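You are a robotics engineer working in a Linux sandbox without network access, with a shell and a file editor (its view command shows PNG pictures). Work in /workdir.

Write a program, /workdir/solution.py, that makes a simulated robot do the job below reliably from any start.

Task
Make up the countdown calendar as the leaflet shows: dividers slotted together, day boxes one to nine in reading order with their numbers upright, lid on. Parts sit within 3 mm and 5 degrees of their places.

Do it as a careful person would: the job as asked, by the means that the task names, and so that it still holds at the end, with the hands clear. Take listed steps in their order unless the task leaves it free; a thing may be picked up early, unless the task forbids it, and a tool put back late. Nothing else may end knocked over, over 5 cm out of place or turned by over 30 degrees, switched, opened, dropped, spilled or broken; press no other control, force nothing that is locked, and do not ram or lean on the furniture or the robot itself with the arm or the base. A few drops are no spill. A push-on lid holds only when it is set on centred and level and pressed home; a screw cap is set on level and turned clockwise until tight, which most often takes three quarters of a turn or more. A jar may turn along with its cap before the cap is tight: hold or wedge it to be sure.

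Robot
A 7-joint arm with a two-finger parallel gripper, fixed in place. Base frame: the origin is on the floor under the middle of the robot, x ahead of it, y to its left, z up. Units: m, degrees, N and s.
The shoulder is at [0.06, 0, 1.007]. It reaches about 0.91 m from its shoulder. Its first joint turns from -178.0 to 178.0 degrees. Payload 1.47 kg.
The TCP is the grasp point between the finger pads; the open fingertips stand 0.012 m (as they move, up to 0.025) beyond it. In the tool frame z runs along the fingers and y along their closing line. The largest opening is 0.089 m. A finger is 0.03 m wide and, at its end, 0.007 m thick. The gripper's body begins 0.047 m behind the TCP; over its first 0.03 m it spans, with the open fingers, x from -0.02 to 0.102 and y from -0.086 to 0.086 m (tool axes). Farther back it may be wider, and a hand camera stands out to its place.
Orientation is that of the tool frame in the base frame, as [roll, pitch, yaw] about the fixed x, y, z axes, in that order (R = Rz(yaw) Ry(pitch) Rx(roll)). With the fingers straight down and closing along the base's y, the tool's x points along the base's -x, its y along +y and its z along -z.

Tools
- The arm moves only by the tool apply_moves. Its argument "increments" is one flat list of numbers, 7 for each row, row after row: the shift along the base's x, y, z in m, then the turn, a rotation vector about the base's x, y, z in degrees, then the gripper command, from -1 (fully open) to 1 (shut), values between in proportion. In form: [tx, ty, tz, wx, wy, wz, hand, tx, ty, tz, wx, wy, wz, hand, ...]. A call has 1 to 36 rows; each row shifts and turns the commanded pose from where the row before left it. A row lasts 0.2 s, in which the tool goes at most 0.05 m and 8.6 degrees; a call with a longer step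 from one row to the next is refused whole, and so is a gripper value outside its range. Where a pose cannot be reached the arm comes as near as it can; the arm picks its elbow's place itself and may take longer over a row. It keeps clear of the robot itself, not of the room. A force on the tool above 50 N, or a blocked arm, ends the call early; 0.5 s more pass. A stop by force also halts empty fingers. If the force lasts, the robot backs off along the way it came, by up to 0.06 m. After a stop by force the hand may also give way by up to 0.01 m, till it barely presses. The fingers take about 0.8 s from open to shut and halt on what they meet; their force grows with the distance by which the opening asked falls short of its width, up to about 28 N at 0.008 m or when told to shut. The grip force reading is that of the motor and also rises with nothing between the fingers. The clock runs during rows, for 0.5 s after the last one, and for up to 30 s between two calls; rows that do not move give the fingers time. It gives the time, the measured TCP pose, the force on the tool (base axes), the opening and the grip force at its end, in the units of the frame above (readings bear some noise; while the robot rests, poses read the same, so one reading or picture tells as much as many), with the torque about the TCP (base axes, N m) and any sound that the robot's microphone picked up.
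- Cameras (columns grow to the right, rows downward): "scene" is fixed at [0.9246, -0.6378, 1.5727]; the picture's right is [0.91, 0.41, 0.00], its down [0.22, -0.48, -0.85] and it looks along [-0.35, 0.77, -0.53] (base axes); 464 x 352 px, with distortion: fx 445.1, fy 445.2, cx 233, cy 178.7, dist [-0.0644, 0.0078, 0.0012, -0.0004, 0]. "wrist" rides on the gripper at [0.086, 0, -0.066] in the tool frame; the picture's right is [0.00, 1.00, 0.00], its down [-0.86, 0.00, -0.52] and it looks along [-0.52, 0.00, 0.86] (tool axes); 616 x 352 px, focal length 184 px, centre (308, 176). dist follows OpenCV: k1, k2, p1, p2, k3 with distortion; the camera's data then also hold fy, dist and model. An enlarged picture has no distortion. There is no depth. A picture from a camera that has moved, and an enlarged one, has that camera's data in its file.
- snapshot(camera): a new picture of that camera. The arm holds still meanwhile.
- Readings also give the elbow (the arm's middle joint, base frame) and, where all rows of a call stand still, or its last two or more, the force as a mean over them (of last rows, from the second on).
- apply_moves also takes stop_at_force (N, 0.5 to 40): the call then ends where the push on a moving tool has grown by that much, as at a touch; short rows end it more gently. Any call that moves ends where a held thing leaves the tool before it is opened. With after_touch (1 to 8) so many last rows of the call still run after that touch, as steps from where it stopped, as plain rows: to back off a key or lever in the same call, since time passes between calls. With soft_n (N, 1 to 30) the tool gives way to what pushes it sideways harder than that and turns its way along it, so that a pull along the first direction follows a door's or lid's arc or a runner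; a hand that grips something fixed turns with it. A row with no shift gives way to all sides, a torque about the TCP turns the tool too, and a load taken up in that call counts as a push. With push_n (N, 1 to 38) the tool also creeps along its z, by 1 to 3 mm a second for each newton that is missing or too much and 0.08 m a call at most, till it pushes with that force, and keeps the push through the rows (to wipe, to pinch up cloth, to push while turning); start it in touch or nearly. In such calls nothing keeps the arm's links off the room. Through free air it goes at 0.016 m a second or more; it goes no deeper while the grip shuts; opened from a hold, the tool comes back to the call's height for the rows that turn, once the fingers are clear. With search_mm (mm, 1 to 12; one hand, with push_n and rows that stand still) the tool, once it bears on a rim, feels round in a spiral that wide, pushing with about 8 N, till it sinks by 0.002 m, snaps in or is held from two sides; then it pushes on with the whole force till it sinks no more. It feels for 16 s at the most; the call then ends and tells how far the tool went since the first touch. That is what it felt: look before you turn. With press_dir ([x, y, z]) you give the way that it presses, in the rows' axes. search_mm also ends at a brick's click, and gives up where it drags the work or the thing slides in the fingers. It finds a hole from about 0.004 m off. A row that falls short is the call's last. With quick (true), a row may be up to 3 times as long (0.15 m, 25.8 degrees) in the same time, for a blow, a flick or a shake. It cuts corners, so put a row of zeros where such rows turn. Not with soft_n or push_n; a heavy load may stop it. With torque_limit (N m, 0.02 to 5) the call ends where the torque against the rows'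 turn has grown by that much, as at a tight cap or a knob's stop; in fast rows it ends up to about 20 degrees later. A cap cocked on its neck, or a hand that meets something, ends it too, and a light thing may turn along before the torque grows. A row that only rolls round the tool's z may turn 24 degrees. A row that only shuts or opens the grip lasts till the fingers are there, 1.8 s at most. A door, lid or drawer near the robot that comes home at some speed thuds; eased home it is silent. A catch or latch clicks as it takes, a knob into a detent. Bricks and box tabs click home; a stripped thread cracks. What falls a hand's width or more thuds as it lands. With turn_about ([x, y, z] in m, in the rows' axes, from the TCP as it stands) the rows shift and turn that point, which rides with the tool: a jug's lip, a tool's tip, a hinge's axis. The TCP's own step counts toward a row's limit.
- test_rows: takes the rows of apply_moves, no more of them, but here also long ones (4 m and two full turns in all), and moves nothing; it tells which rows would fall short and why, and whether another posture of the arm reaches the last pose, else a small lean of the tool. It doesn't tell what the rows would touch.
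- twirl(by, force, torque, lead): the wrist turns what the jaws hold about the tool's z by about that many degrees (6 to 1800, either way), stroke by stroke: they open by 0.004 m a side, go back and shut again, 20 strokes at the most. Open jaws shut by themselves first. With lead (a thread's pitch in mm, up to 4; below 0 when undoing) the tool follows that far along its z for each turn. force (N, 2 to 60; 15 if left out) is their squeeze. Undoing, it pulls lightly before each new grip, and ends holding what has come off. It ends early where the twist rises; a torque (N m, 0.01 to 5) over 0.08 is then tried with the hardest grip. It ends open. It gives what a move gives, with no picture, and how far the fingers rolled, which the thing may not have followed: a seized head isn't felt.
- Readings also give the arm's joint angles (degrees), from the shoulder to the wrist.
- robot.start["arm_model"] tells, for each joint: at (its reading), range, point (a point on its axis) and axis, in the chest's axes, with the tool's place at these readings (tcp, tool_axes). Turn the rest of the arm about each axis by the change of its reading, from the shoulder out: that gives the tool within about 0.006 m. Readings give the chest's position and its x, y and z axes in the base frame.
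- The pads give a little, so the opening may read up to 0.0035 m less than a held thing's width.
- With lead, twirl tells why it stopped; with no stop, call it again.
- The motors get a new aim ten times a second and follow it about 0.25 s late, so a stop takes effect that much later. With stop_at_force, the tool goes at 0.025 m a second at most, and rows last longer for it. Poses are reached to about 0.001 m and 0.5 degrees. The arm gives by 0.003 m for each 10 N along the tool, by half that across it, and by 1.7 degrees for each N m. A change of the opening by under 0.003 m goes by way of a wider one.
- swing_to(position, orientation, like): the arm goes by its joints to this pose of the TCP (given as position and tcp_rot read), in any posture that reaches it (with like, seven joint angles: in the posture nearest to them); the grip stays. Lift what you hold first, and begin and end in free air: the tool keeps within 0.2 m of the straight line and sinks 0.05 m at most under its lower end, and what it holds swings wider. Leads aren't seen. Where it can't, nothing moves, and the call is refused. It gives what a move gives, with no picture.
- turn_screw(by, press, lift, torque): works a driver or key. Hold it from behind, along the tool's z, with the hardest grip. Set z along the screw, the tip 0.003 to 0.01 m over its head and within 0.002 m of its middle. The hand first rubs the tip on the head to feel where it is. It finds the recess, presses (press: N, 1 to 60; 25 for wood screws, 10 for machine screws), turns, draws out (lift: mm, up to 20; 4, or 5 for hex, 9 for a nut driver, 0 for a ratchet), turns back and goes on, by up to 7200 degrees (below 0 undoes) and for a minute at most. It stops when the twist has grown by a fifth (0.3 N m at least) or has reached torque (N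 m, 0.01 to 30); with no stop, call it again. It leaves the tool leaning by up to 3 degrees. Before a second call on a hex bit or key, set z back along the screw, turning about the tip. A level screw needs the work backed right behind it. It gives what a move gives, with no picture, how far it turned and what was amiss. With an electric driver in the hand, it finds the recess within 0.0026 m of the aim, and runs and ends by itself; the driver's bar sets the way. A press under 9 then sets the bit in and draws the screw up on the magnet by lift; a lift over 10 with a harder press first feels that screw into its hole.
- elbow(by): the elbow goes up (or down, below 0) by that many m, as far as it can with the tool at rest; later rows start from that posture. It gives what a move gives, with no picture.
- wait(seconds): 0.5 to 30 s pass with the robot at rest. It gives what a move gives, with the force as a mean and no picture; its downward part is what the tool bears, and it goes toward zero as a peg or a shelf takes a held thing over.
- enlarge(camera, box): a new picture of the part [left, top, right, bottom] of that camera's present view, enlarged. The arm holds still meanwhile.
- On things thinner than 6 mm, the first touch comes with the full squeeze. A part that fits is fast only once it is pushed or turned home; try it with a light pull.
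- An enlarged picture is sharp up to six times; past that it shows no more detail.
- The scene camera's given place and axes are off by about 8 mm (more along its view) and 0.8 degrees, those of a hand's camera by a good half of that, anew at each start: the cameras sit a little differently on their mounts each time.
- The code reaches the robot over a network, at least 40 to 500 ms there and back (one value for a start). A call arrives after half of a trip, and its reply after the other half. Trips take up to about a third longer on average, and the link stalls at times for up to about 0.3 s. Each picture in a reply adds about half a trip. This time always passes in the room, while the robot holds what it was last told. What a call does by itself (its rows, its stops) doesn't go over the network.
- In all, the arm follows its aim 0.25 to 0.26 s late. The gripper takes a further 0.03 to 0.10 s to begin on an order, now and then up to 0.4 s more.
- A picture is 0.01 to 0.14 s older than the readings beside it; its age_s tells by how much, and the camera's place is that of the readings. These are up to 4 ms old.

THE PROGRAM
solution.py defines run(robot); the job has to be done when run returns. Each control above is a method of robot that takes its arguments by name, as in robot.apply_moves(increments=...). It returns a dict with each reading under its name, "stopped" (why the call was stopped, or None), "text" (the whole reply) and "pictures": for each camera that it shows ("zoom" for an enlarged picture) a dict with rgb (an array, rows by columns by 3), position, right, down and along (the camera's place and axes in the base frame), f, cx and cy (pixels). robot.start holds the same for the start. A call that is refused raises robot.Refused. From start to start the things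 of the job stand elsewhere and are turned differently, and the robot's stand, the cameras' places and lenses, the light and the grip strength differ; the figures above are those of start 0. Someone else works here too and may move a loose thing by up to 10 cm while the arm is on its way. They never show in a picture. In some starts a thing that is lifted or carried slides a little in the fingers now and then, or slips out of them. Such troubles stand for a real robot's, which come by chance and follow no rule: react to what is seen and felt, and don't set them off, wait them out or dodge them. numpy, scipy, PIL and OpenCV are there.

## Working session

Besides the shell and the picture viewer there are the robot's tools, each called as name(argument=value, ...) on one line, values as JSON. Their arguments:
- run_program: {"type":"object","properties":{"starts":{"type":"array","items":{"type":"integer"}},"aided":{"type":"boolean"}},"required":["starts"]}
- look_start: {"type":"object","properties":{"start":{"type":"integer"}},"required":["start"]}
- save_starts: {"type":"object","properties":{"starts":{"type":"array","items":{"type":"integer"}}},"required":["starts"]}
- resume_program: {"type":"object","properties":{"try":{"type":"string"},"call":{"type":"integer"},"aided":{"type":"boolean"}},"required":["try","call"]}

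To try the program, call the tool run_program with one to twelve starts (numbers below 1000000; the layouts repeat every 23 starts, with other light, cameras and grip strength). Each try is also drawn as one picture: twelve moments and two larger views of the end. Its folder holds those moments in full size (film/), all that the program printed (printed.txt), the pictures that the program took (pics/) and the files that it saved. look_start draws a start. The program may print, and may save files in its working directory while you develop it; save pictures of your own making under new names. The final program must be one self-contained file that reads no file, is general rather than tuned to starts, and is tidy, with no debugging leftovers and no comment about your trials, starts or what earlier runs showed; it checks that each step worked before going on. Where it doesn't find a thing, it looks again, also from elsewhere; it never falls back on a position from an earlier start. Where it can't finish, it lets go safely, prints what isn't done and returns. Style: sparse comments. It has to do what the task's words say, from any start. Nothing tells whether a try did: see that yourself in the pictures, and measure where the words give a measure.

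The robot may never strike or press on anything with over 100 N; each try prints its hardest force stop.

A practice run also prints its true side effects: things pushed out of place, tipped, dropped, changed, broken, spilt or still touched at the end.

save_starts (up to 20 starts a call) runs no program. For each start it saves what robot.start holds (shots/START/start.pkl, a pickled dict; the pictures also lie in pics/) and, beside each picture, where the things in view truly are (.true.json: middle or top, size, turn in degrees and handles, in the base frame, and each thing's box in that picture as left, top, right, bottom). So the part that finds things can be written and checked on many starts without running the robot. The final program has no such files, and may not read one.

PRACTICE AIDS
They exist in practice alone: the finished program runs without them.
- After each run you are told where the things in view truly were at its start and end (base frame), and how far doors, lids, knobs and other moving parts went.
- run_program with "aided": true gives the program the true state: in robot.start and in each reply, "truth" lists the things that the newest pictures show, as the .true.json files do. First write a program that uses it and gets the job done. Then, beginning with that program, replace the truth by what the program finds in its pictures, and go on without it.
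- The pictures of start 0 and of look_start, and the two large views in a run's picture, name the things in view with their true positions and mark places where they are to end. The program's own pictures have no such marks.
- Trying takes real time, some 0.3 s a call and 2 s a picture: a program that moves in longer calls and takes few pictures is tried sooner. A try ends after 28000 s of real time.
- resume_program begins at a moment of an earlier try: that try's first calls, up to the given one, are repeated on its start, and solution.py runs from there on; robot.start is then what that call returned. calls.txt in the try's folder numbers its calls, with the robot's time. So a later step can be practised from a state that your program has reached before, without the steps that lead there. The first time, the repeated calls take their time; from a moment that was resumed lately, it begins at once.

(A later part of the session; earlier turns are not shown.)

```bash
cd /workdir; cat src/*.py > solution.py; awk 'length>120 {print FILENAME": "FNR}' src/*.py; python3 dev/unused.py; python3 -m pyflakes solution.py 2>&1 | head; grep -nE "open\(|pickle|json|truth|import " solution.py; grep -n "#" solution.py; cp solution.py dev/backup/solution_053.py
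```

```text
never read: ['_', 'run']
grasps {'pose'}
grasps {'pose'}
undefined: set()
attrs never set: []
python3.13: No module named pyflakes
2:from collections import namedtuple
3:from contextlib import suppress
4:from itertools import combinations, cycle, product
6:import cv2
7:import numpy as np
8:from scipy.spatial.transform import Rotation
1112:def in_the_open(case, points):
1147:        return total / len(views) * in_the_open(case, at(x, z)).mean(1) ** 2
307:        # A lean that is the same at both ends turns with the hand, so that what it holds stays level.
524:        # Very bright light clips the strongest channel, and dim light dulls the colour.
575:# The case's frame lies in the middle of its rim, with the label toward -y.
712:# A box's frame lies in the middle of its top, with the number toward -y, upright as seen from there.
889:    # Faces in deep shade show no colour, so dark pixels count neither for nor against the box.
931:# A divider's frame lies in the middle of its top edge, with x along it. The rack's lies level with the top edges.
1065:# A loose divider is described by a frame in its middle, with x along it and y across its thickness.
1189:    # Dividers that cross a lower edge look like slots too.
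1226:# The lid's frame lies in the middle of the plate's top.
1375:# The tool's pose in the part's frame, the width between the pads, and how much further they feel for the ground.
1447:                # The part may have slid down between the pads, so it can be home while the hand is still high.
1524:        # One that is missing from the rack may lie in the case, in the way of the others.
1576:            # One that lies almost flat does lie flat.
1920:    # Moving
1998:    # Finding the work
2136:    # Planning
2191:    # Handling
```

run_program(starts=[112,113,114,115,116,117,118,119,120,121,122,124])

```text
start 112: the program ran to its end; ended at 993 s after 590 calls; force stops 0; side effects: none; picture: runs/053_start112/film.png
truly, at the start (base frame, m): calendar case middle [0.445, 0.492, 0.779], turned -53.0 degrees; divider middle [0.258, 0.59, 0.771], turned -45.0 degrees; divider middle [0.315, 0.647, 0.771], turned -45.0 degrees; divider middle [0.23, 0.562, 0.771], turned -45.0 degrees; divider middle [0.286, 0.619, 0.771], turned -45.0 degrees; day box middle [0.538, 0.248, 0.77], turned 168.0 degrees; day box middle [0.071, 0.506, 0.77], turned -78.0 degrees; day box middle [0.243, 0.328, 0.77], turned -20.0 degrees; day box middle [0.016, 0.612, 0.768], turned -158.0 degrees; day box middle [0.317, 0.259, 0.77], turned 130.0 degrees; day box middle [0.631, 0.145, 0.77], turned -137.0 degrees; day box middle [0.072, 0.679, 0.767], turned -55.0 degrees; day box middle [0.467, 0.317, 0.77], turned -28.0 degrees; day box middle [0.176, 0.687, 0.77], turned -18.0 degrees; calendar lid middle [0.714, 0.308, 0.76], turned 43.0 degrees; project board middle [0.378, 0.407, 0.744], turned -45.0 degrees
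truly, at the end (base frame, m): calendar case middle [0.446, 0.493, 0.779], turned -53.0 degrees; divider middle [0.466, 0.508, 0.773], turned -53.0 degrees; divider middle [0.426, 0.478, 0.773], turned -53.0 degrees; divider middle [0.431, 0.513, 0.773], turned -143.0 degrees; divider middle [0.461, 0.473, 0.773], turned -143.0 degrees; day box middle [0.456, 0.563, 0.778], turned -53.0 degrees; day box middle [0.487, 0.524, 0.778], turned -53.0 degrees; day box middle [0.515, 0.484, 0.778], turned -53.0 degrees; day box middle [0.416, 0.533, 0.778], turned -53.0 degrees; day box middle [0.446, 0.493, 0.778], turned -53.0 degrees; day box middle [0.476, 0.453, 0.778], turned -53.0 degrees; day box middle [0.377, 0.503, 0.778], turned -53.0 degrees; day box middle [0.406, 0.462, 0.778], turned -53.0 degrees; day box middle [0.436, 0.423, 0.778], turned -53.0 degrees; calendar lid middle [0.446, 0.492, 0.816], turned 37.0 degrees; project board middle [0.378, 0.407, 0.744], turned -45.0 degrees
the grasp of the lid failed
The calendar is made up.

start 113: the program ran to its end; ended at 1327 s after 742 calls; force stops 0; side effects: none; picture: runs/053_start113/film.png
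truly, at the start (base frame, m): calendar case middle [0.564, 0.115, 0.779], turned 7.0 degrees; divider middle [0.55, 0.335, 0.771], turned -90.0 degrees; divider middle [0.63, 0.335, 0.771], turned -90.0 degrees; divider middle [0.51, 0.335, 0.771], turned -90.0 degrees; divider middle [0.59, 0.335, 0.771], turned -90.0 degrees; day box middle [0.478, -0.026, 0.77], turned 87.0 degrees; day box middle [0.488, 0.527, 0.768], turned -55.0 degrees; day box middle [0.375, 0.133, 0.77], turned -140.0 degrees; day box middle [0.596, 0.528, 0.768], turned 29.0 degrees; day box middle [0.362, -0.255, 0.77], turned -29.0 degrees; day box middle [0.452, -0.124, 0.77], turned -51.0 degrees; day box middle [0.452, 0.269, 0.77], turned 88.0 degrees; day box middle [0.351, 0.036, 0.77], turned -53.0 degrees; day box middle [0.383, 0.495, 0.77], turned 15.0 degrees; calendar lid middle [0.6, -0.193, 0.76], turned 158.0 degrees; project board middle [0.505, 0.12, 0.744], turned -90.0 degrees
truly, at the end (base frame, m): calendar case middle [0.566, 0.115, 0.779], turned 7.0 degrees; divider middle [0.563, 0.14, 0.773], turned -173.0 degrees; divider middle [0.569, 0.09, 0.773], turned -173.0 degrees; divider middle [0.541, 0.112, 0.773], turned -83.0 degrees; divider middle [0.591, 0.118, 0.773], turned -83.0 degrees; day box middle [0.51, 0.159, 0.778], turned 7.0 degrees; day box middle [0.559, 0.165, 0.778], turned 9.0 degrees; day box middle [0.609, 0.172, 0.778], turned 7.0 degrees; day box middle [0.515, 0.109, 0.778], turned 7.0 degrees; day box middle [0.564, 0.115, 0.778], turned 7.0 degrees; day box middle [0.616, 0.122, 0.778], turned 7.0 degrees; day box middle [0.521, 0.059, 0.778], turned 7.0 degrees; day box middle [0.571, 0.065, 0.778], turned 7.0 degrees; day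 box middle [0.622, 0.071, 0.778], turned 7.0 degrees; calendar lid middle [0.566, 0.115, 0.816], turned -173.0 degrees; project board middle [0.505, 0.12, 0.744], turned -90.0 degrees
a brown divider slipped out of the fingers
day box 4 slipped out of the fingers
day box 4 was not found
day box 4 has to be grasped anew
day box 4 has to be grasped anew
day box 9 slipped out of the fingers
The calendar is made up.

start 114: the program ran to its end; ended at 975 s after 656 calls; force stops 0; side effects: none; picture: runs/053_start114/film.png
truly, at the start (base frame, m): calendar case middle [0.439, 0.402, 0.779], turned -44.0 degrees; divider middle [0.302, 0.569, 0.771], turned -44.0 degrees; divider middle [0.357, 0.627, 0.771], turned -44.0 degrees; divider middle [0.274, 0.54, 0.771], turned -44.0 degrees; divider middle [0.33, 0.598, 0.771], turned -44.0 degrees; day box middle [0.319, 0.336, 0.77], turned -11.0 degrees; day box middle [0.264, 0.729, 0.77], turned 82.0 degrees; day box middle [0.507, 0.161, 0.77], turned 119.0 degrees; day box middle [0.176, 0.391, 0.769], turned 157.0 degrees; day box middle [0.361, 0.208, 0.768], turned 160.0 degrees; day box middle [0.468, 0.554, 0.77], turned -124.0 degrees; day box middle [0.141, 0.691, 0.766], turned 141.0 degrees; day box middle [0.594, 0.073, 0.77], turned 122.0 degrees; day box middle [0.199, 0.657, 0.77], turned 137.0 degrees; calendar lid middle [0.759, 0.217, 0.76], turned -170.0 degrees; card stand middle [0.316, 0.583, 0.758], turned -44.0 degrees
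truly, at the end (base frame, m): calendar case middle [0.441, 0.402, 0.779], turned -44.0 degrees; divider middle [0.458, 0.421, 0.773], turned -44.0 degrees; divider middle [0.423, 0.384, 0.773], turned 136.0 degrees; divider middle [0.423, 0.42, 0.773], turned -134.0 degrees; divider middle [0.459, 0.385, 0.773], turned -134.0 degrees; day box middle [0.44, 0.472, 0.778], turned -44.0 degrees; day box middle [0.475, 0.438, 0.778], turned -44.0 degrees; day box middle [0.511, 0.404, 0.778], turned -44.0 degrees; day box middle [0.406, 0.437, 0.778], turned -44.0 degrees; day box middle [0.441, 0.402, 0.778], turned -44.0 degrees; day box middle [0.477, 0.366, 0.778], turned -44.0 degrees; day box middle [0.37, 0.401, 0.778], turned -44.0 degrees; day box middle [0.405, 0.366, 0.778], turned -44.0 degrees; day box middle [0.442, 0.331, 0.778], turned -44.0 degrees; calendar lid middle [0.441, 0.403, 0.816], turned -134.0 degrees; project board middle [0.425, 0.387, 0.744], turned -44.0 degrees
a brown divider is no longer where it was seen
The calendar is made up.

start 115: the program ran to its end; ended at 988 s after 605 calls; force stops 0; side effects: none; picture: runs/053_start115/film.png
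truly, at the start (base frame, m): calendar case middle [0.428, 0.456, 0.779], turned -45.0 degrees; divider middle [0.293, 0.626, 0.771], turned -45.0 degrees; divider middle [0.35, 0.682, 0.771], turned -45.0 degrees; divider middle [0.265, 0.598, 0.771], turned -45.0 degrees; divider middle [0.322, 0.654, 0.771], turned -45.0 degrees; day box middle [0.463, 0.156, 0.769], turned 33.0 degrees; day box middle [0.067, 0.663, 0.768], turned 44.0 degrees; day box middle [0.518, 0.561, 0.77], turned 169.0 degrees; day box middle [0.149, 0.586, 0.77], turned 54.0 degrees; day box middle [0.587, 0.12, 0.77], turned 59.0 degrees; day box middle [0.35, 0.267, 0.769], turned -87.0 degrees; day box middle [0.158, 0.687, 0.77], turned 135.0 degrees; day box middle [0.581, 0.428, 0.77], turned 120.0 degrees; day box middle [0.233, 0.763, 0.77], turned 132.0 degrees; calendar lid middle [0.742, 0.294, 0.76], turned 80.0 degrees; card stand middle [0.308, 0.64, 0.758], turned -45.0 degrees
truly, at the end (base frame, m): calendar case middle [0.429, 0.456, 0.779], turned -45.0 degrees; divider middle [0.446, 0.474, 0.773], turned -45.0 degrees; divider middle [0.411, 0.439, 0.773], turned 135.0 degrees; divider middle [0.411, 0.474, 0.773], turned -135.0 degrees; divider middle [0.446, 0.438, 0.773], turned -135.0 degrees; day box middle [0.429, 0.526, 0.778], turned -45.0 degrees; day box middle [0.464, 0.491, 0.778], turned -45.0 degrees; day box middle [0.5, 0.456, 0.778], turned -45.0 degrees; day box middle [0.393, 0.493, 0.778], turned -45.0 degrees; day box middle [0.43, 0.456, 0.778], turned -45.0 degrees; day box middle [0.465, 0.422, 0.778], turned -45.0 degrees; day box middle [0.358, 0.456, 0.778], turned -45.0 degrees; day box middle [0.393, 0.42, 0.778], turned -45.0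 degrees; day box middle [0.429, 0.385, 0.778], turned -45.0 degrees; calendar lid middle [0.43, 0.456, 0.816], turned 135.0 degrees; project board middle [0.414, 0.442, 0.744], turned -45.0 degrees
a brown divider slipped out of the fingers
day box 7 slipped out of the fingers
The calendar is made up.

start 116: the program ran to its end; ended at 915 s after 592 calls; force stops 0; side effects: none; picture: runs/053_start116/film.png
truly, at the start (base frame, m): calendar case middle [0.392, 0.491, 0.779], turned -45.0 degrees; divider middle [0.258, 0.661, 0.771], turned -45.0 degrees; divider middle [0.315, 0.718, 0.771], turned -45.0 degrees; divider middle [0.23, 0.633, 0.771], turned -45.0 degrees; divider middle [0.286, 0.689, 0.771], turned -45.0 degrees; day box middle [0.508, 0.146, 0.77], turned -52.0 degrees; day box middle [0.026, 0.708, 0.767], turned 151.0 degrees; day box middle [0.597, 0.119, 0.767], turned 146.0 degrees; day box middle [0.16, 0.454, 0.769], turned 0.0 degrees; day box middle [0.679, 0.209, 0.768], turned -115.0 degrees; day box middle [0.291, 0.396, 0.77], turned -4.0 degrees; day box middle [0.088, 0.569, 0.77], turned 30.0 degrees; day box middle [0.372, 0.284, 0.77], turned -130.0 degrees; day box middle [0.204, 0.792, 0.77], turned 177.0 degrees; calendar lid middle [0.632, 0.365, 0.76], turned -46.0 degrees
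truly, at the end (base frame, m): calendar case middle [0.393, 0.492, 0.779], turned -45.0 degrees; divider middle [0.411, 0.509, 0.773], turned -45.0 degrees; divider middle [0.376, 0.474, 0.773], turned -45.0 degrees; divider middle [0.376, 0.51, 0.773], turned -135.0 degrees; divider middle [0.411, 0.474, 0.773], turned -135.0 degrees; day box middle [0.393, 0.562, 0.778], turned -45.0 degrees; day box middle [0.429, 0.527, 0.778], turned -45.0 degrees; day box middle [0.463, 0.492, 0.778], turned -45.0 degrees; day box middle [0.358, 0.527, 0.778], turned -45.0 degrees; day box middle [0.393, 0.492, 0.778], turned -45.0 degrees; day box middle [0.429, 0.457, 0.778], turned -45.0 degrees; day box middle [0.323, 0.493, 0.778], turned -44.0 degrees; day box middle [0.357, 0.456, 0.778], turned -45.0 degrees; day box middle [0.394, 0.422, 0.778], turned -45.0 degrees; calendar lid middle [0.394, 0.492, 0.816], turned 45.0 degrees; project board middle [0.378, 0.477, 0.744], turned -45.0 degrees
day box 9 has to be grasped anew
The calendar is made up.

start 117: the program ran to its end; ended at 917 s after 625 calls; force stops 0; side effects: none; picture: runs/053_start117/film.png
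truly, at the start (base frame, m): calendar case middle [0.392, 0.421, 0.779], turned -45.0 degrees; divider middle [0.258, 0.59, 0.771], turned -45.0 degrees; divider middle [0.315, 0.647, 0.771], turned -45.0 degrees; divider middle [0.23, 0.562, 0.771], turned -45.0 degrees; divider middle [0.286, 0.619, 0.771], turned -45.0 degrees; day box middle [0.409, 0.185, 0.77], turned -164.0 degrees; day box middle [0.226, 0.346, 0.77], turned 51.0 degrees; day box middle [0.523, 0.338, 0.77], turned -5.0 degrees; day box middle [0.246, 0.444, 0.77], turned -48.0 degrees; day box middle [0.575, 0.429, 0.77], turned 174.0 degrees; day box middle [0.469, 0.518, 0.77], turned 37.0 degrees; day box middle [0.119, 0.529, 0.77], turned 161.0 degrees; day box middle [0.474, 0.067, 0.768], turned -60.0 degrees; day box middle [0.307, 0.755, 0.762], turned 47.0 degrees; calendar lid middle [0.659, 0.256, 0.76], turned 0.0 degrees
truly, at the end (base frame, m): calendar case middle [0.394, 0.421, 0.779], turned -45.0 degrees; divider middle [0.411, 0.439, 0.773], turned -45.0 degrees; divider middle [0.376, 0.404, 0.773], turned -45.0 degrees; divider middle [0.411, 0.403, 0.773], turned -135.0 degrees; divider middle [0.376, 0.439, 0.773], turned -135.0 degrees; day box middle [0.394, 0.492, 0.778], turned -45.0 degrees; day box middle [0.429, 0.457, 0.778], turned -45.0 degrees; day box middle [0.464, 0.421, 0.778], turned -45.0 degrees; day box middle [0.358, 0.457, 0.778], turned -45.0 degrees; day box middle [0.393, 0.422, 0.778], turned -45.0 degrees; day box middle [0.429, 0.386, 0.778], turned -45.0 degrees; day box middle [0.323, 0.421, 0.778], turned -45.0 degrees; day box middle [0.358, 0.386, 0.778], turned -45.0 degrees; day box middle [0.393, 0.351, 0.778], turned -45.0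 degrees; calendar lid middle [0.395, 0.421, 0.816], turned 45.0 degrees; project board middle [0.378, 0.407, 0.744], turned -45.0 degrees
a grey divider slipped out of the fingers
a grey divider slipped out of the fingers
The calendar is made up.

start 118: the program ran to its end; ended at 1147 s after 680 calls; force stops 0; side effects: none; picture: runs/053_start118/film.png
truly, at the start (base frame, m): calendar case middle [0.286, 0.456, 0.779], turned -45.0 degrees; divider middle [0.152, 0.626, 0.771], turned -45.0 degrees; divider middle [0.209, 0.682, 0.771], turned -45.0 degrees; divider middle [0.124, 0.598, 0.771], turned -45.0 degrees; divider middle [0.18, 0.654, 0.771], turned -45.0 degrees; day box middle [0.185, 0.323, 0.77], turned -161.0 degrees; day box middle [0.142, 0.788, 0.77], turned 105.0 degrees; day box middle [0.54, 0.389, 0.77], turned 160.0 degrees; day box middle [0.054, 0.526, 0.77], turned 82.0 degrees; day box middle [0.307, 0.256, 0.77], turned 148.0 degrees; day box middle [0.446, 0.293, 0.77], turned -129.0 degrees; day box middle [-0.049, 0.606, 0.77], turned 168.0 degrees; day box middle [0.378, 0.581, 0.768], turned 101.0 degrees; day box middle [0.007, 0.771, 0.767], turned -85.0 degrees; calendar lid middle [0.505, 0.117, 0.76], turned 6.0 degrees; project board middle [0.272, 0.442, 0.744], turned -45.0 degrees
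truly, at the end (base frame, m): calendar case middle [0.288, 0.458, 0.779], turned -45.0 degrees; divider middle [0.306, 0.475, 0.773], turned -45.0 degrees; divider middle [0.271, 0.44, 0.773], turned -45.0 degrees; divider middle [0.27, 0.476, 0.773], turned -135.0 degrees; divider middle [0.306, 0.44, 0.773], turned -135.0 degrees; day box middle [0.29, 0.529, 0.778], turned -45.0 degrees; day box middle [0.324, 0.493, 0.778], turned -45.0 degrees; day box middle [0.358, 0.458, 0.778], turned -45.0 degrees; day box middle [0.254, 0.493, 0.778], turned -45.0 degrees; day box middle [0.288, 0.459, 0.778], turned -45.0 degrees; day box middle [0.325, 0.422, 0.778], turned -45.0 degrees; day box middle [0.219, 0.458, 0.778], turned -45.0 degrees; day box middle [0.252, 0.422, 0.778], turned -46.0 degrees; day box middle [0.288, 0.387, 0.778], turned -45.0 degrees; calendar lid middle [0.289, 0.458, 0.816], turned 45.0 degrees; project board middle [0.272, 0.442, 0.744], turned -45.0 degrees
day box 2 has to be grasped anew
The calendar is made up.

start 119: the program ran to its end; ended at 1083 s after 602 calls; force stops 0; side effects: none; picture: runs/053_start119/film.png
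truly, at the start (base frame, m): calendar case middle [0.525, 0.07, 0.779], turned -90.0 degrees; divider middle [0.55, 0.285, 0.771], turned -90.0 degrees; divider middle [0.63, 0.285, 0.771], turned -90.0 degrees; divider middle [0.51, 0.285, 0.771], turned -90.0 degrees; divider middle [0.59, 0.285, 0.771], turned -90.0 degrees; day box middle [0.332, -0.241, 0.768], turned 52.0 degrees; day box middle [0.339, 0.439, 0.77], turned -37.0 degrees; day box middle [0.679, -0.002, 0.768], turned -159.0 degrees; day box middle [0.387, -0.099, 0.77], turned 65.0 degrees; day box middle [0.328, 0.038, 0.768], turned 14.0 degrees; day box middle [0.648, -0.127, 0.77], turned 70.0 degrees; day box middle [0.372, 0.279, 0.77], turned -12.0 degrees; day box middle [0.426, -0.274, 0.77], turned -8.0 degrees; day box middle [0.449, 0.445, 0.77], turned 91.0 degrees; calendar lid middle [0.568, -0.271, 0.76], turned -26.0 degrees; project board middle [0.505, 0.07, 0.744], turned -90.0 degrees
truly, at the end (base frame, m): calendar case middle [0.527, 0.069, 0.779], turned -90.0 degrees; divider middle [0.552, 0.069, 0.773], turned -90.0 degrees; divider middle [0.503, 0.069, 0.773], turned -90.0 degrees; divider middle [0.527, 0.094, 0.773], turned 180.0 degrees; divider middle [0.527, 0.044, 0.773], turned 180.0 degrees; day box middle [0.578, 0.12, 0.778], turned -90.0 degrees; day box middle [0.577, 0.069, 0.778], turned -90.0 degrees; day box middle [0.578, 0.019, 0.778], turned -90.0 degrees; day box middle [0.528, 0.119, 0.778], turned -90.0 degrees; day box middle [0.527, 0.069, 0.778], turned -90.0 degrees; day box middle [0.527, 0.02, 0.778], turned -90.0 degrees; day box middle [0.477, 0.119, 0.778], turned -90.0 degrees; day box middle [0.476, 0.069, 0.778], turned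 -91.0 degrees; day box middle [0.477, 0.019, 0.778], turned -90.0 degrees; calendar lid middle [0.528, 0.068, 0.816], turned 90.0 degrees; project board middle [0.505, 0.07, 0.744], turned -90.0 degrees
a brown divider slipped out of the fingers
day box 7 is no longer where it was seen
the lid slipped out of the fingers
The calendar is made up.

start 120: the program ran to its end; ended at 1005 s after 574 calls; force stops 0; side effects: none; picture: runs/053_start120/film.png
truly, at the start (base frame, m): calendar case middle [0.463, 0.279, 0.779], turned -45.0 degrees; divider middle [0.329, 0.449, 0.771], turned -45.0 degrees; divider middle [0.385, 0.506, 0.771], turned -45.0 degrees; divider middle [0.301, 0.421, 0.771], turned -45.0 degrees; divider middle [0.357, 0.477, 0.771], turned -45.0 degrees; day box middle [0.542, -0.011, 0.77], turned -28.0 degrees; day box middle [0.423, 0.641, 0.762], turned 46.0 degrees; day box middle [0.613, 0.23, 0.77], turned 21.0 degrees; day box middle [0.086, 0.464, 0.769], turned -18.0 degrees; day box middle [0.626, -0.086, 0.77], turned -14.0 degrees; day box middle [0.489, 0.097, 0.77], turned 160.0 degrees; day box middle [0.33, 0.213, 0.77], turned -67.0 degrees; day box middle [0.376, 0.133, 0.77], turned -121.0 degrees; day box middle [0.204, 0.335, 0.77], turned 70.0 degrees; calendar lid middle [0.742, 0.139, 0.76], turned 34.0 degrees; project board middle [0.449, 0.265, 0.744], turned -45.0 degrees
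truly, at the end (base frame, m): calendar case middle [0.463, 0.279, 0.779], turned -45.0 degrees; divider middle [0.481, 0.297, 0.773], turned 135.0 degrees; divider middle [0.445, 0.262, 0.773], turned 135.0 degrees; divider middle [0.445, 0.298, 0.773], turned -135.0 degrees; divider middle [0.48, 0.262, 0.773], turned -135.0 degrees; day box middle [0.464, 0.349, 0.778], turned -45.0 degrees; day box middle [0.498, 0.316, 0.778], turned -45.0 degrees; day box middle [0.534, 0.279, 0.778], turned -45.0 degrees; day box middle [0.427, 0.315, 0.778], turned -46.0 degrees; day box middle [0.464, 0.279, 0.778], turned -45.0 degrees; day box middle [0.498, 0.244, 0.778], turned -45.0 degrees; day box middle [0.393, 0.279, 0.778], turned -46.0 degrees; day box middle [0.428, 0.244, 0.778], turned -45.0 degrees; day box middle [0.463, 0.209, 0.778], turned -47.0 degrees; calendar lid middle [0.464, 0.279, 0.816], turned 45.0 degrees; project board middle [0.449, 0.265, 0.744], turned -45.0 degrees
a brown divider slipped out of the fingers
The calendar is made up.

start 121: the program ran to its end; ended at 1292 s after 697 calls; force stops 0; side effects: none; picture: runs/053_start121/film.png
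truly, at the start (base frame, m): calendar case middle [0.354, 0.295, 0.779], turned -44.0 degrees; divider middle [0.258, 0.59, 0.771], turned -45.0 degrees; divider middle [0.315, 0.647, 0.771], turned -45.0 degrees; divider middle [0.23, 0.562, 0.771], turned -45.0 degrees; divider middle [0.286, 0.619, 0.771], turned -45.0 degrees; day box middle [0.232, 0.368, 0.77], turned -157.0 degrees; day box middle [0.007, 0.534, 0.768], turned 126.0 degrees; day box middle [0.624, 0.334, 0.77], turned -69.0 degrees; day box middle [0.171, 0.419, 0.77], turned 37.0 degrees; day box middle [0.569, 0.093, 0.77], turned -149.0 degrees; day box middle [0.512, 0.521, 0.768], turned 88.0 degrees; day box middle [0.101, 0.559, 0.77], turned -48.0 degrees; day box middle [0.521, 0.36, 0.77], turned -166.0 degrees; day box middle [0.141, 0.699, 0.77], turned 126.0 degrees; calendar lid middle [0.706, 0.185, 0.76], turned 1.0 degrees; card stand middle [0.272, 0.605, 0.758], turned -45.0 degrees
truly, at the end (base frame, m): calendar case middle [0.348, 0.287, 0.779], turned -44.0 degrees; divider middle [0.366, 0.306, 0.773], turned 136.0 degrees; divider middle [0.331, 0.27, 0.773], turned 136.0 degrees; divider middle [0.331, 0.305, 0.773], turned -134.0 degrees; divider middle [0.366, 0.27, 0.773], turned -134.0 degrees; day box middle [0.346, 0.358, 0.778], turned -44.0 degrees; day box middle [0.383, 0.322, 0.778], turned -44.0 degrees; day box middle [0.419, 0.289, 0.778], turned -44.0 degrees; day box middle [0.314, 0.321, 0.778], turned -44.0 degrees; day box middle [0.349, 0.289, 0.778], turned -44.0 degrees; day box middle [0.385, 0.253, 0.778], turned -45.0 degrees; day box middle [0.278, 0.287, 0.778], turned -44.0 degrees; day box middle [0.314, 0.252, 0.778], turned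 -44.0 degrees; day box middle [0.35, 0.217, 0.778], turned -44.0 degrees; calendar lid middle [0.35, 0.287, 0.816], turned -44.0 degrees; project board middle [0.378, 0.407, 0.744], turned -45.0 degrees
the fingers could not get round day box 2
The calendar is made up.

start 122: the program ran to its end; ended at 1169 s after 618 calls; force stops 0; side effects: none; picture: runs/053_start122/film.png
truly, at the start (base frame, m): calendar case middle [0.397, 0.415, 0.779], turned -46.0 degrees; divider middle [0.267, 0.588, 0.771], turned -46.0 degrees; divider middle [0.325, 0.643, 0.771], turned -46.0 degrees; divider middle [0.238, 0.561, 0.771], turned -46.0 degrees; divider middle [0.296, 0.616, 0.771], turned -46.0 degrees; day box middle [0.413, 0.159, 0.77], turned -40.0 degrees; day box middle [0.223, 0.439, 0.77], turned 75.0 degrees; day box middle [0.476, 0.292, 0.77], turned 170.0 degrees; day box middle [0.488, 0.505, 0.77], turned 76.0 degrees; day box middle [0.496, 0.082, 0.77], turned 67.0 degrees; day box middle [0.566, 0.452, 0.769], turned 176.0 degrees; day box middle [0.366, 0.248, 0.77], turned 176.0 degrees; day box middle [0.241, 0.34, 0.77], turned -110.0 degrees; day box middle [0.036, 0.583, 0.77], turned -164.0 degrees; calendar lid middle [0.642, 0.205, 0.76], turned 19.0 degrees; card stand middle [0.282, 0.602, 0.758], turned -46.0 degrees
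truly, at the end (base frame, m): calendar case middle [0.399, 0.415, 0.779], turned -46.0 degrees; divider middle [0.417, 0.432, 0.773], turned -46.0 degrees; divider middle [0.381, 0.398, 0.773], turned -46.0 degrees; divider middle [0.382, 0.433, 0.773], turned -137.0 degrees; divider middle [0.416, 0.397, 0.773], turned -137.0 degrees; day box middle [0.4, 0.486, 0.778], turned -46.0 degrees; day box middle [0.436, 0.45, 0.778], turned -46.0 degrees; day box middle [0.469, 0.413, 0.778], turned -46.0 degrees; day box middle [0.365, 0.45, 0.778], turned -47.0 degrees; day box middle [0.399, 0.414, 0.778], turned -47.0 degrees; day box middle [0.434, 0.378, 0.778], turned -47.0 degrees; day box middle [0.328, 0.418, 0.778], turned -46.0 degrees; day box middle [0.362, 0.38, 0.778], turned -46.0 degrees; day box middle [0.397, 0.344, 0.778], turned -46.0 degrees; calendar lid middle [0.4, 0.415, 0.816], turned 44.0 degrees; project board middle [0.383, 0.401, 0.744], turned -46.0 degrees
The calendar is made up.

start 124: the program ran to its end; ended at 795 s after 524 calls; force stops 0; side effects: none; picture: runs/053_start124/film.png
truly, at the start (base frame, m): calendar case middle [0.397, 0.355, 0.779], turned -45.0 degrees; divider middle [0.263, 0.525, 0.771], turned -45.0 degrees; divider middle [0.32, 0.582, 0.771], turned -45.0 degrees; divider middle [0.235, 0.497, 0.771], turned -45.0 degrees; divider middle [0.292, 0.554, 0.771], turned -45.0 degrees; day box middle [0.314, 0.254, 0.77], turned -102.0 degrees; day box middle [0.138, 0.449, 0.77], turned -75.0 degrees; day box middle [0.609, 0.329, 0.77], turned -177.0 degrees; day box middle [0.215, 0.665, 0.77], turned -133.0 degrees; day box middle [0.548, -0.035, 0.77], turned -10.0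 degrees; day box middle [0.356, 0.129, 0.769], turned -151.0 degrees; day box middle [0.163, 0.612, 0.77], turned 148.0 degrees; day box middle [0.589, 0.039, 0.77], turned -61.0 degrees; day box middle [0.026, 0.569, 0.767], turned -92.0 degrees; calendar lid middle [0.729, 0.205, 0.76], turned 57.0 degrees; project board middle [0.383, 0.341, 0.744], turned -45.0 degrees
truly, at the end (base frame, m): calendar case middle [0.399, 0.357, 0.779], turned -45.0 degrees; divider middle [0.416, 0.374, 0.773], turned -45.0 degrees; divider middle [0.381, 0.339, 0.773], turned -45.0 degrees; divider middle [0.381, 0.375, 0.773], turned -135.0 degrees; divider middle [0.416, 0.339, 0.773], turned -135.0 degrees; day box middle [0.399, 0.428, 0.778], turned -45.0 degrees; day box middle [0.434, 0.393, 0.778], turned -45.0 degrees; day box middle [0.468, 0.356, 0.778], turned -45.0 degrees; day box middle [0.364, 0.392, 0.778], turned -45.0 degrees; day box middle [0.398, 0.356, 0.778], turned -45.0 degrees; day box middle [0.434, 0.321, 0.778], turned -45.0 degrees; day box middle [0.329, 0.357, 0.778], turned -45.0 degrees; day box middle [0.363, 0.321, 0.778], turned -46.0 degrees; day box middle [0.398, 0.287, 0.778], turned -46.0 degrees; calendar lid middle [0.4, 0.357, 0.816], turned 135.0 degrees; project board middle [0.383, 0.341, 0.744], turned -45.0 degrees
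The calendar is made up.
```

```bash
cd /workdir; ls runs/053_start121 runs/053_start121/pics | head -20; ls dev; head -5 runs/053_start121/calls.txt
```

```text
runs/053_start121:
calls.txt
film
film.png
pics
printed.txt
solution.py

runs/053_start121/pics:
000_scene.json
000_scene.png
000_wrist.json
000_wrist.png
002_wrist.json
002_wrist.png
005_wrist.json
005_wrist.png
008_wrist.json
008_wrist.png
011_zoom.json
ba.py
backup
build.sh
calib2.pkl
cards.py
collect1.py
collect2.py
ed.py
exp1.py
fine.py
geo.py
harness.py
lg.sh
lib.py
lq.sh
mk_over.py
mont.py
moved.py
stats.py
t_box.py
t_case.py
t_choose.py
t_lean.py
t_leanlid.py
t_lid.py
t_loose.py
t_plan.py
t_rack.py
t_rack2.py
t_search.py
t_slides.py
t_slot.py
t_spot.py
t_station.py
t_tumble.py
unused.py
v.py
x_ahead.py
x_base.py
x_card.py
x_drop.py
x_flat.py
x_flip.py
x_home.py
x_lay.py
x_lid.py
x_rel.py
x_slip.py
x_slip2.py
x_tumble.py
x_wall.py
1 4.7 s apply_moves
2 5.0 s snapshot
3 7.8 s apply_moves
4 8.2 s snapshot
5 11.0 s apply_moves
```

View /workdir/runs/053_start113/film.png

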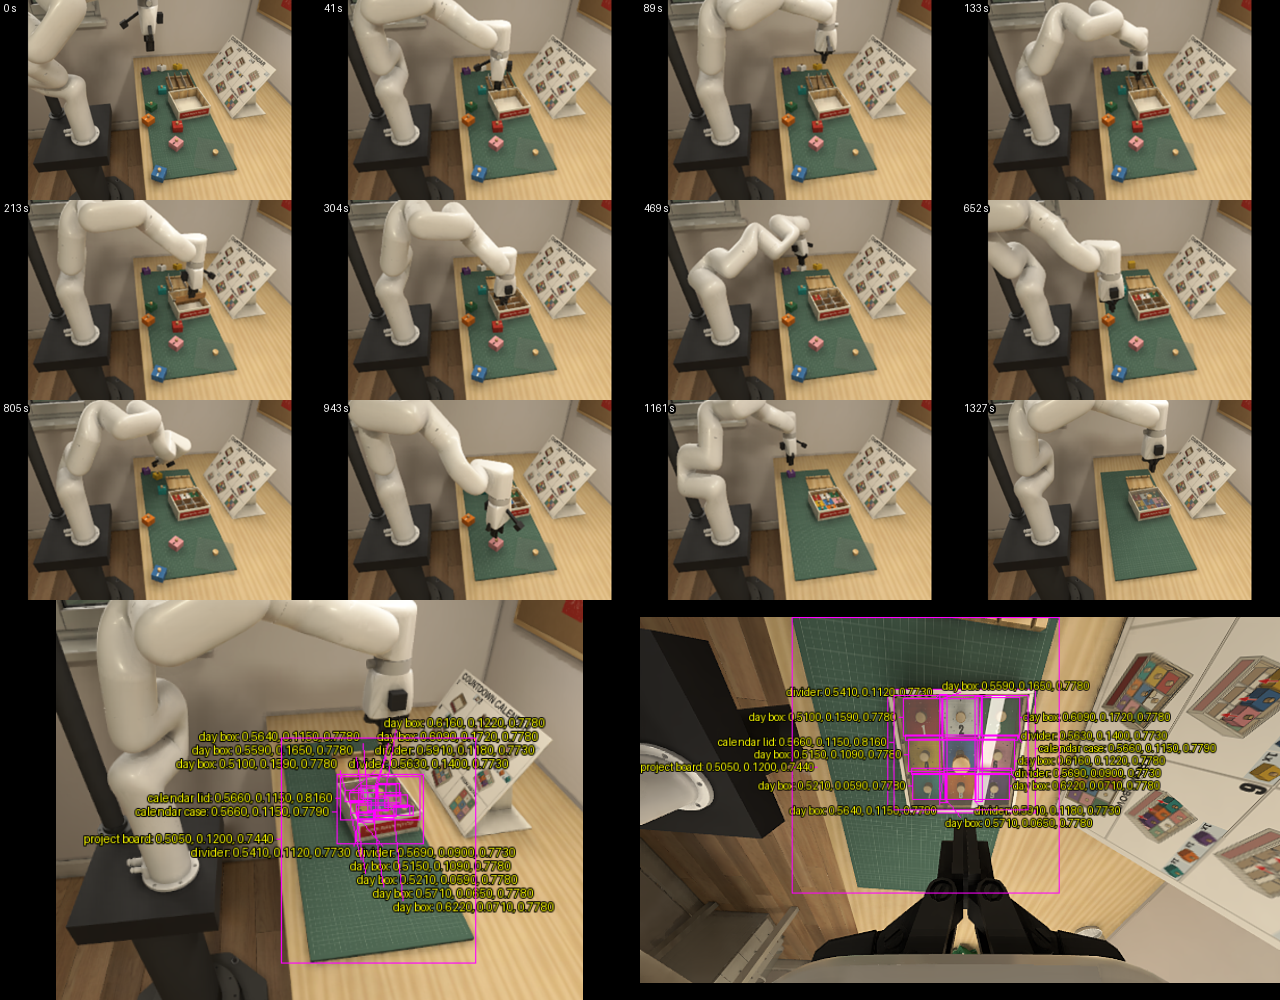

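```bash
cd /workdir; cat > dev/verify.py <<'E'
import sys,numpy as np
for l in sys.stdin:
    if not l.strip(): continue
    s,r=l.split(':'); v=np.array([[float(x) for x in t.split()] for t in r.split(',')]); assert len(v)==15
    c=v[0]; a=np.radians(c[2]); R=np.array([[np.cos(a),-np.sin(a)],[np.sin(a),np.cos(a)]]); p=(v[1:,:2]-c[:2])@R; y=v[1:,2]-c[2]
    want=[(0,25*np.sign(q[1])) for q in p[:2]]+[(25*np.sign(q[0]),0) for q in p[2:4]]+[(50*(i%3-1),50*(1-i//3)) for i in range(9)]+[(0,0)]
    per=np.array([180]*4+[360]*9+[90]); y=(y-np.array([0,0,90,90]+[0]*10)+per/2)%per-per/2
    print(s,'worst %.1f mm, %.0f deg'%(np.linalg.norm(p-want,axis=1).max(),np.abs(y).max()),'distinct' if len(set(want[:4]))==4 else 'DUP')
E
python3 dev/verify.py <<'E'
112:446 493 -53,466 508 -53,426 478 -53,431 513 -143,461 473 -143,456 563 -53,487 524 -53,515 484 -53,416 533 -53,446 493 -53,476 453 -53,377 503 -53,406 462 -53,436 423 -53,446 492 37
113:566 115 7,563 140 -173,569 90 -173,541 112 -83,591 118 -83,510 159 7,559 165 9,609 172 7,515 109 7,564 115 7,616 122 7,521 59 7,571 65 7,622 71 7,566 115 -173
114:441 402 -44,458 421 -44,423 384 136,423 420 -134,459 385 -134,440 472 -44,475 438 -44,511 404 -44,406 437 -44,441 402 -44,477 366 -44,370 401 -44,405 366 -44,442 331 -44,441 403 -134
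115:429 456 -45,446 474 -45,411 439 135,411 474 -135,446 438 -135,429 526 -45,464 491 -45,500 456 -45,393 493 -45,430 456 -45,465 422 -45,358 456 -45,393 420 -45,429 385 -45,430 456 135
116:393 492 -45,411 509 -45,376 474 -45,376 510 -135,411 474 -135,393 562 -45,429 527 -45,463 492 -45,358 527 -45,393 492 -45,429 457 -45,323 493 -44,357 456 -45,394 422 -45,394 492 45
117:394 421 -45,411 439 -45,376 404 -45,411 403 -135,376 439 -135,394 492 -45,429 457 -45,464 421 -45,358 457 -45,393 422 -45,429 386 -45,323 421 -45,358 386 -45,393 351 -45,395 421 45
118:288 458 -45,306 475 -45,271 440 -45,270 476 -135,306 440 -135,290 529 -45,324 493 -45,358 458 -45,254 493 -45,288 459 -45,325 422 -45,219 458 -45,252 422 -46,288 387 -45,289 458 45
119:527 69 -90,552 69 -90,503 69 -90,527 94 180,527 44 180,578 120 -90,577 69 -90,578 19 -90,528 119 -90,527 69 -90,527 20 -90,477 119 -90,476 69 -91,477 19 -90,528 68 90
120:463 279 -45,481 297 135,445 262 135,445 298 -135,480 262 -135,464 349 -45,498 316 -45,534 279 -45,427 315 -46,464 279 -45,498 244 -45,393 279 -46,428 244 -45,463 209 -47,464 279 45
121:348 287 -44,366 306 136,331 270 136,331 305 -134,366 270 -134,346 358 -44,383 322 -44,419 289 -44,314 321 -44,349 289 -44,385 253 -45,278 287 -44,314 252 -44,350 217 -44,350 287 -44
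122:399 415 -46,417 432 -46,381 398 -46,382 433 -137,416 397 -137,400 486 -46,436 450 -46,469 413 -46,365 450 -47,399 414 -47,434 378 -47,328 418 -46,362 380 -46,397 344 -46,400 415 44
124:399 357 -45,416 374 -45,381 339 -45,381 375 -135,416 339 -135,399 428 -45,434 393 -45,468 356 -45,364 392 -45,398 356 -45,434 321 -45,329 357 -45,363 321 -46,398 287 -46,400 357 135
E
```

```text
112 worst 1.4 mm, 0 deg distinct
113 worst 2.0 mm, 2 deg distinct
114 worst 1.3 mm, 0 deg distinct
115 worst 1.8 mm, 0 deg distinct
116 worst 1.2 mm, 1 deg distinct
117 worst 1.4 mm, 0 deg distinct
118 worst 2.0 mm, 1 deg distinct
119 worst 1.4 mm, 1 deg distinct
120 worst 1.7 mm, 2 deg distinct
121 worst 2.2 mm, 1 deg distinct
122 worst 1.8 mm, 1 deg distinct
124 worst 2.0 mm, 1 deg distinct
```

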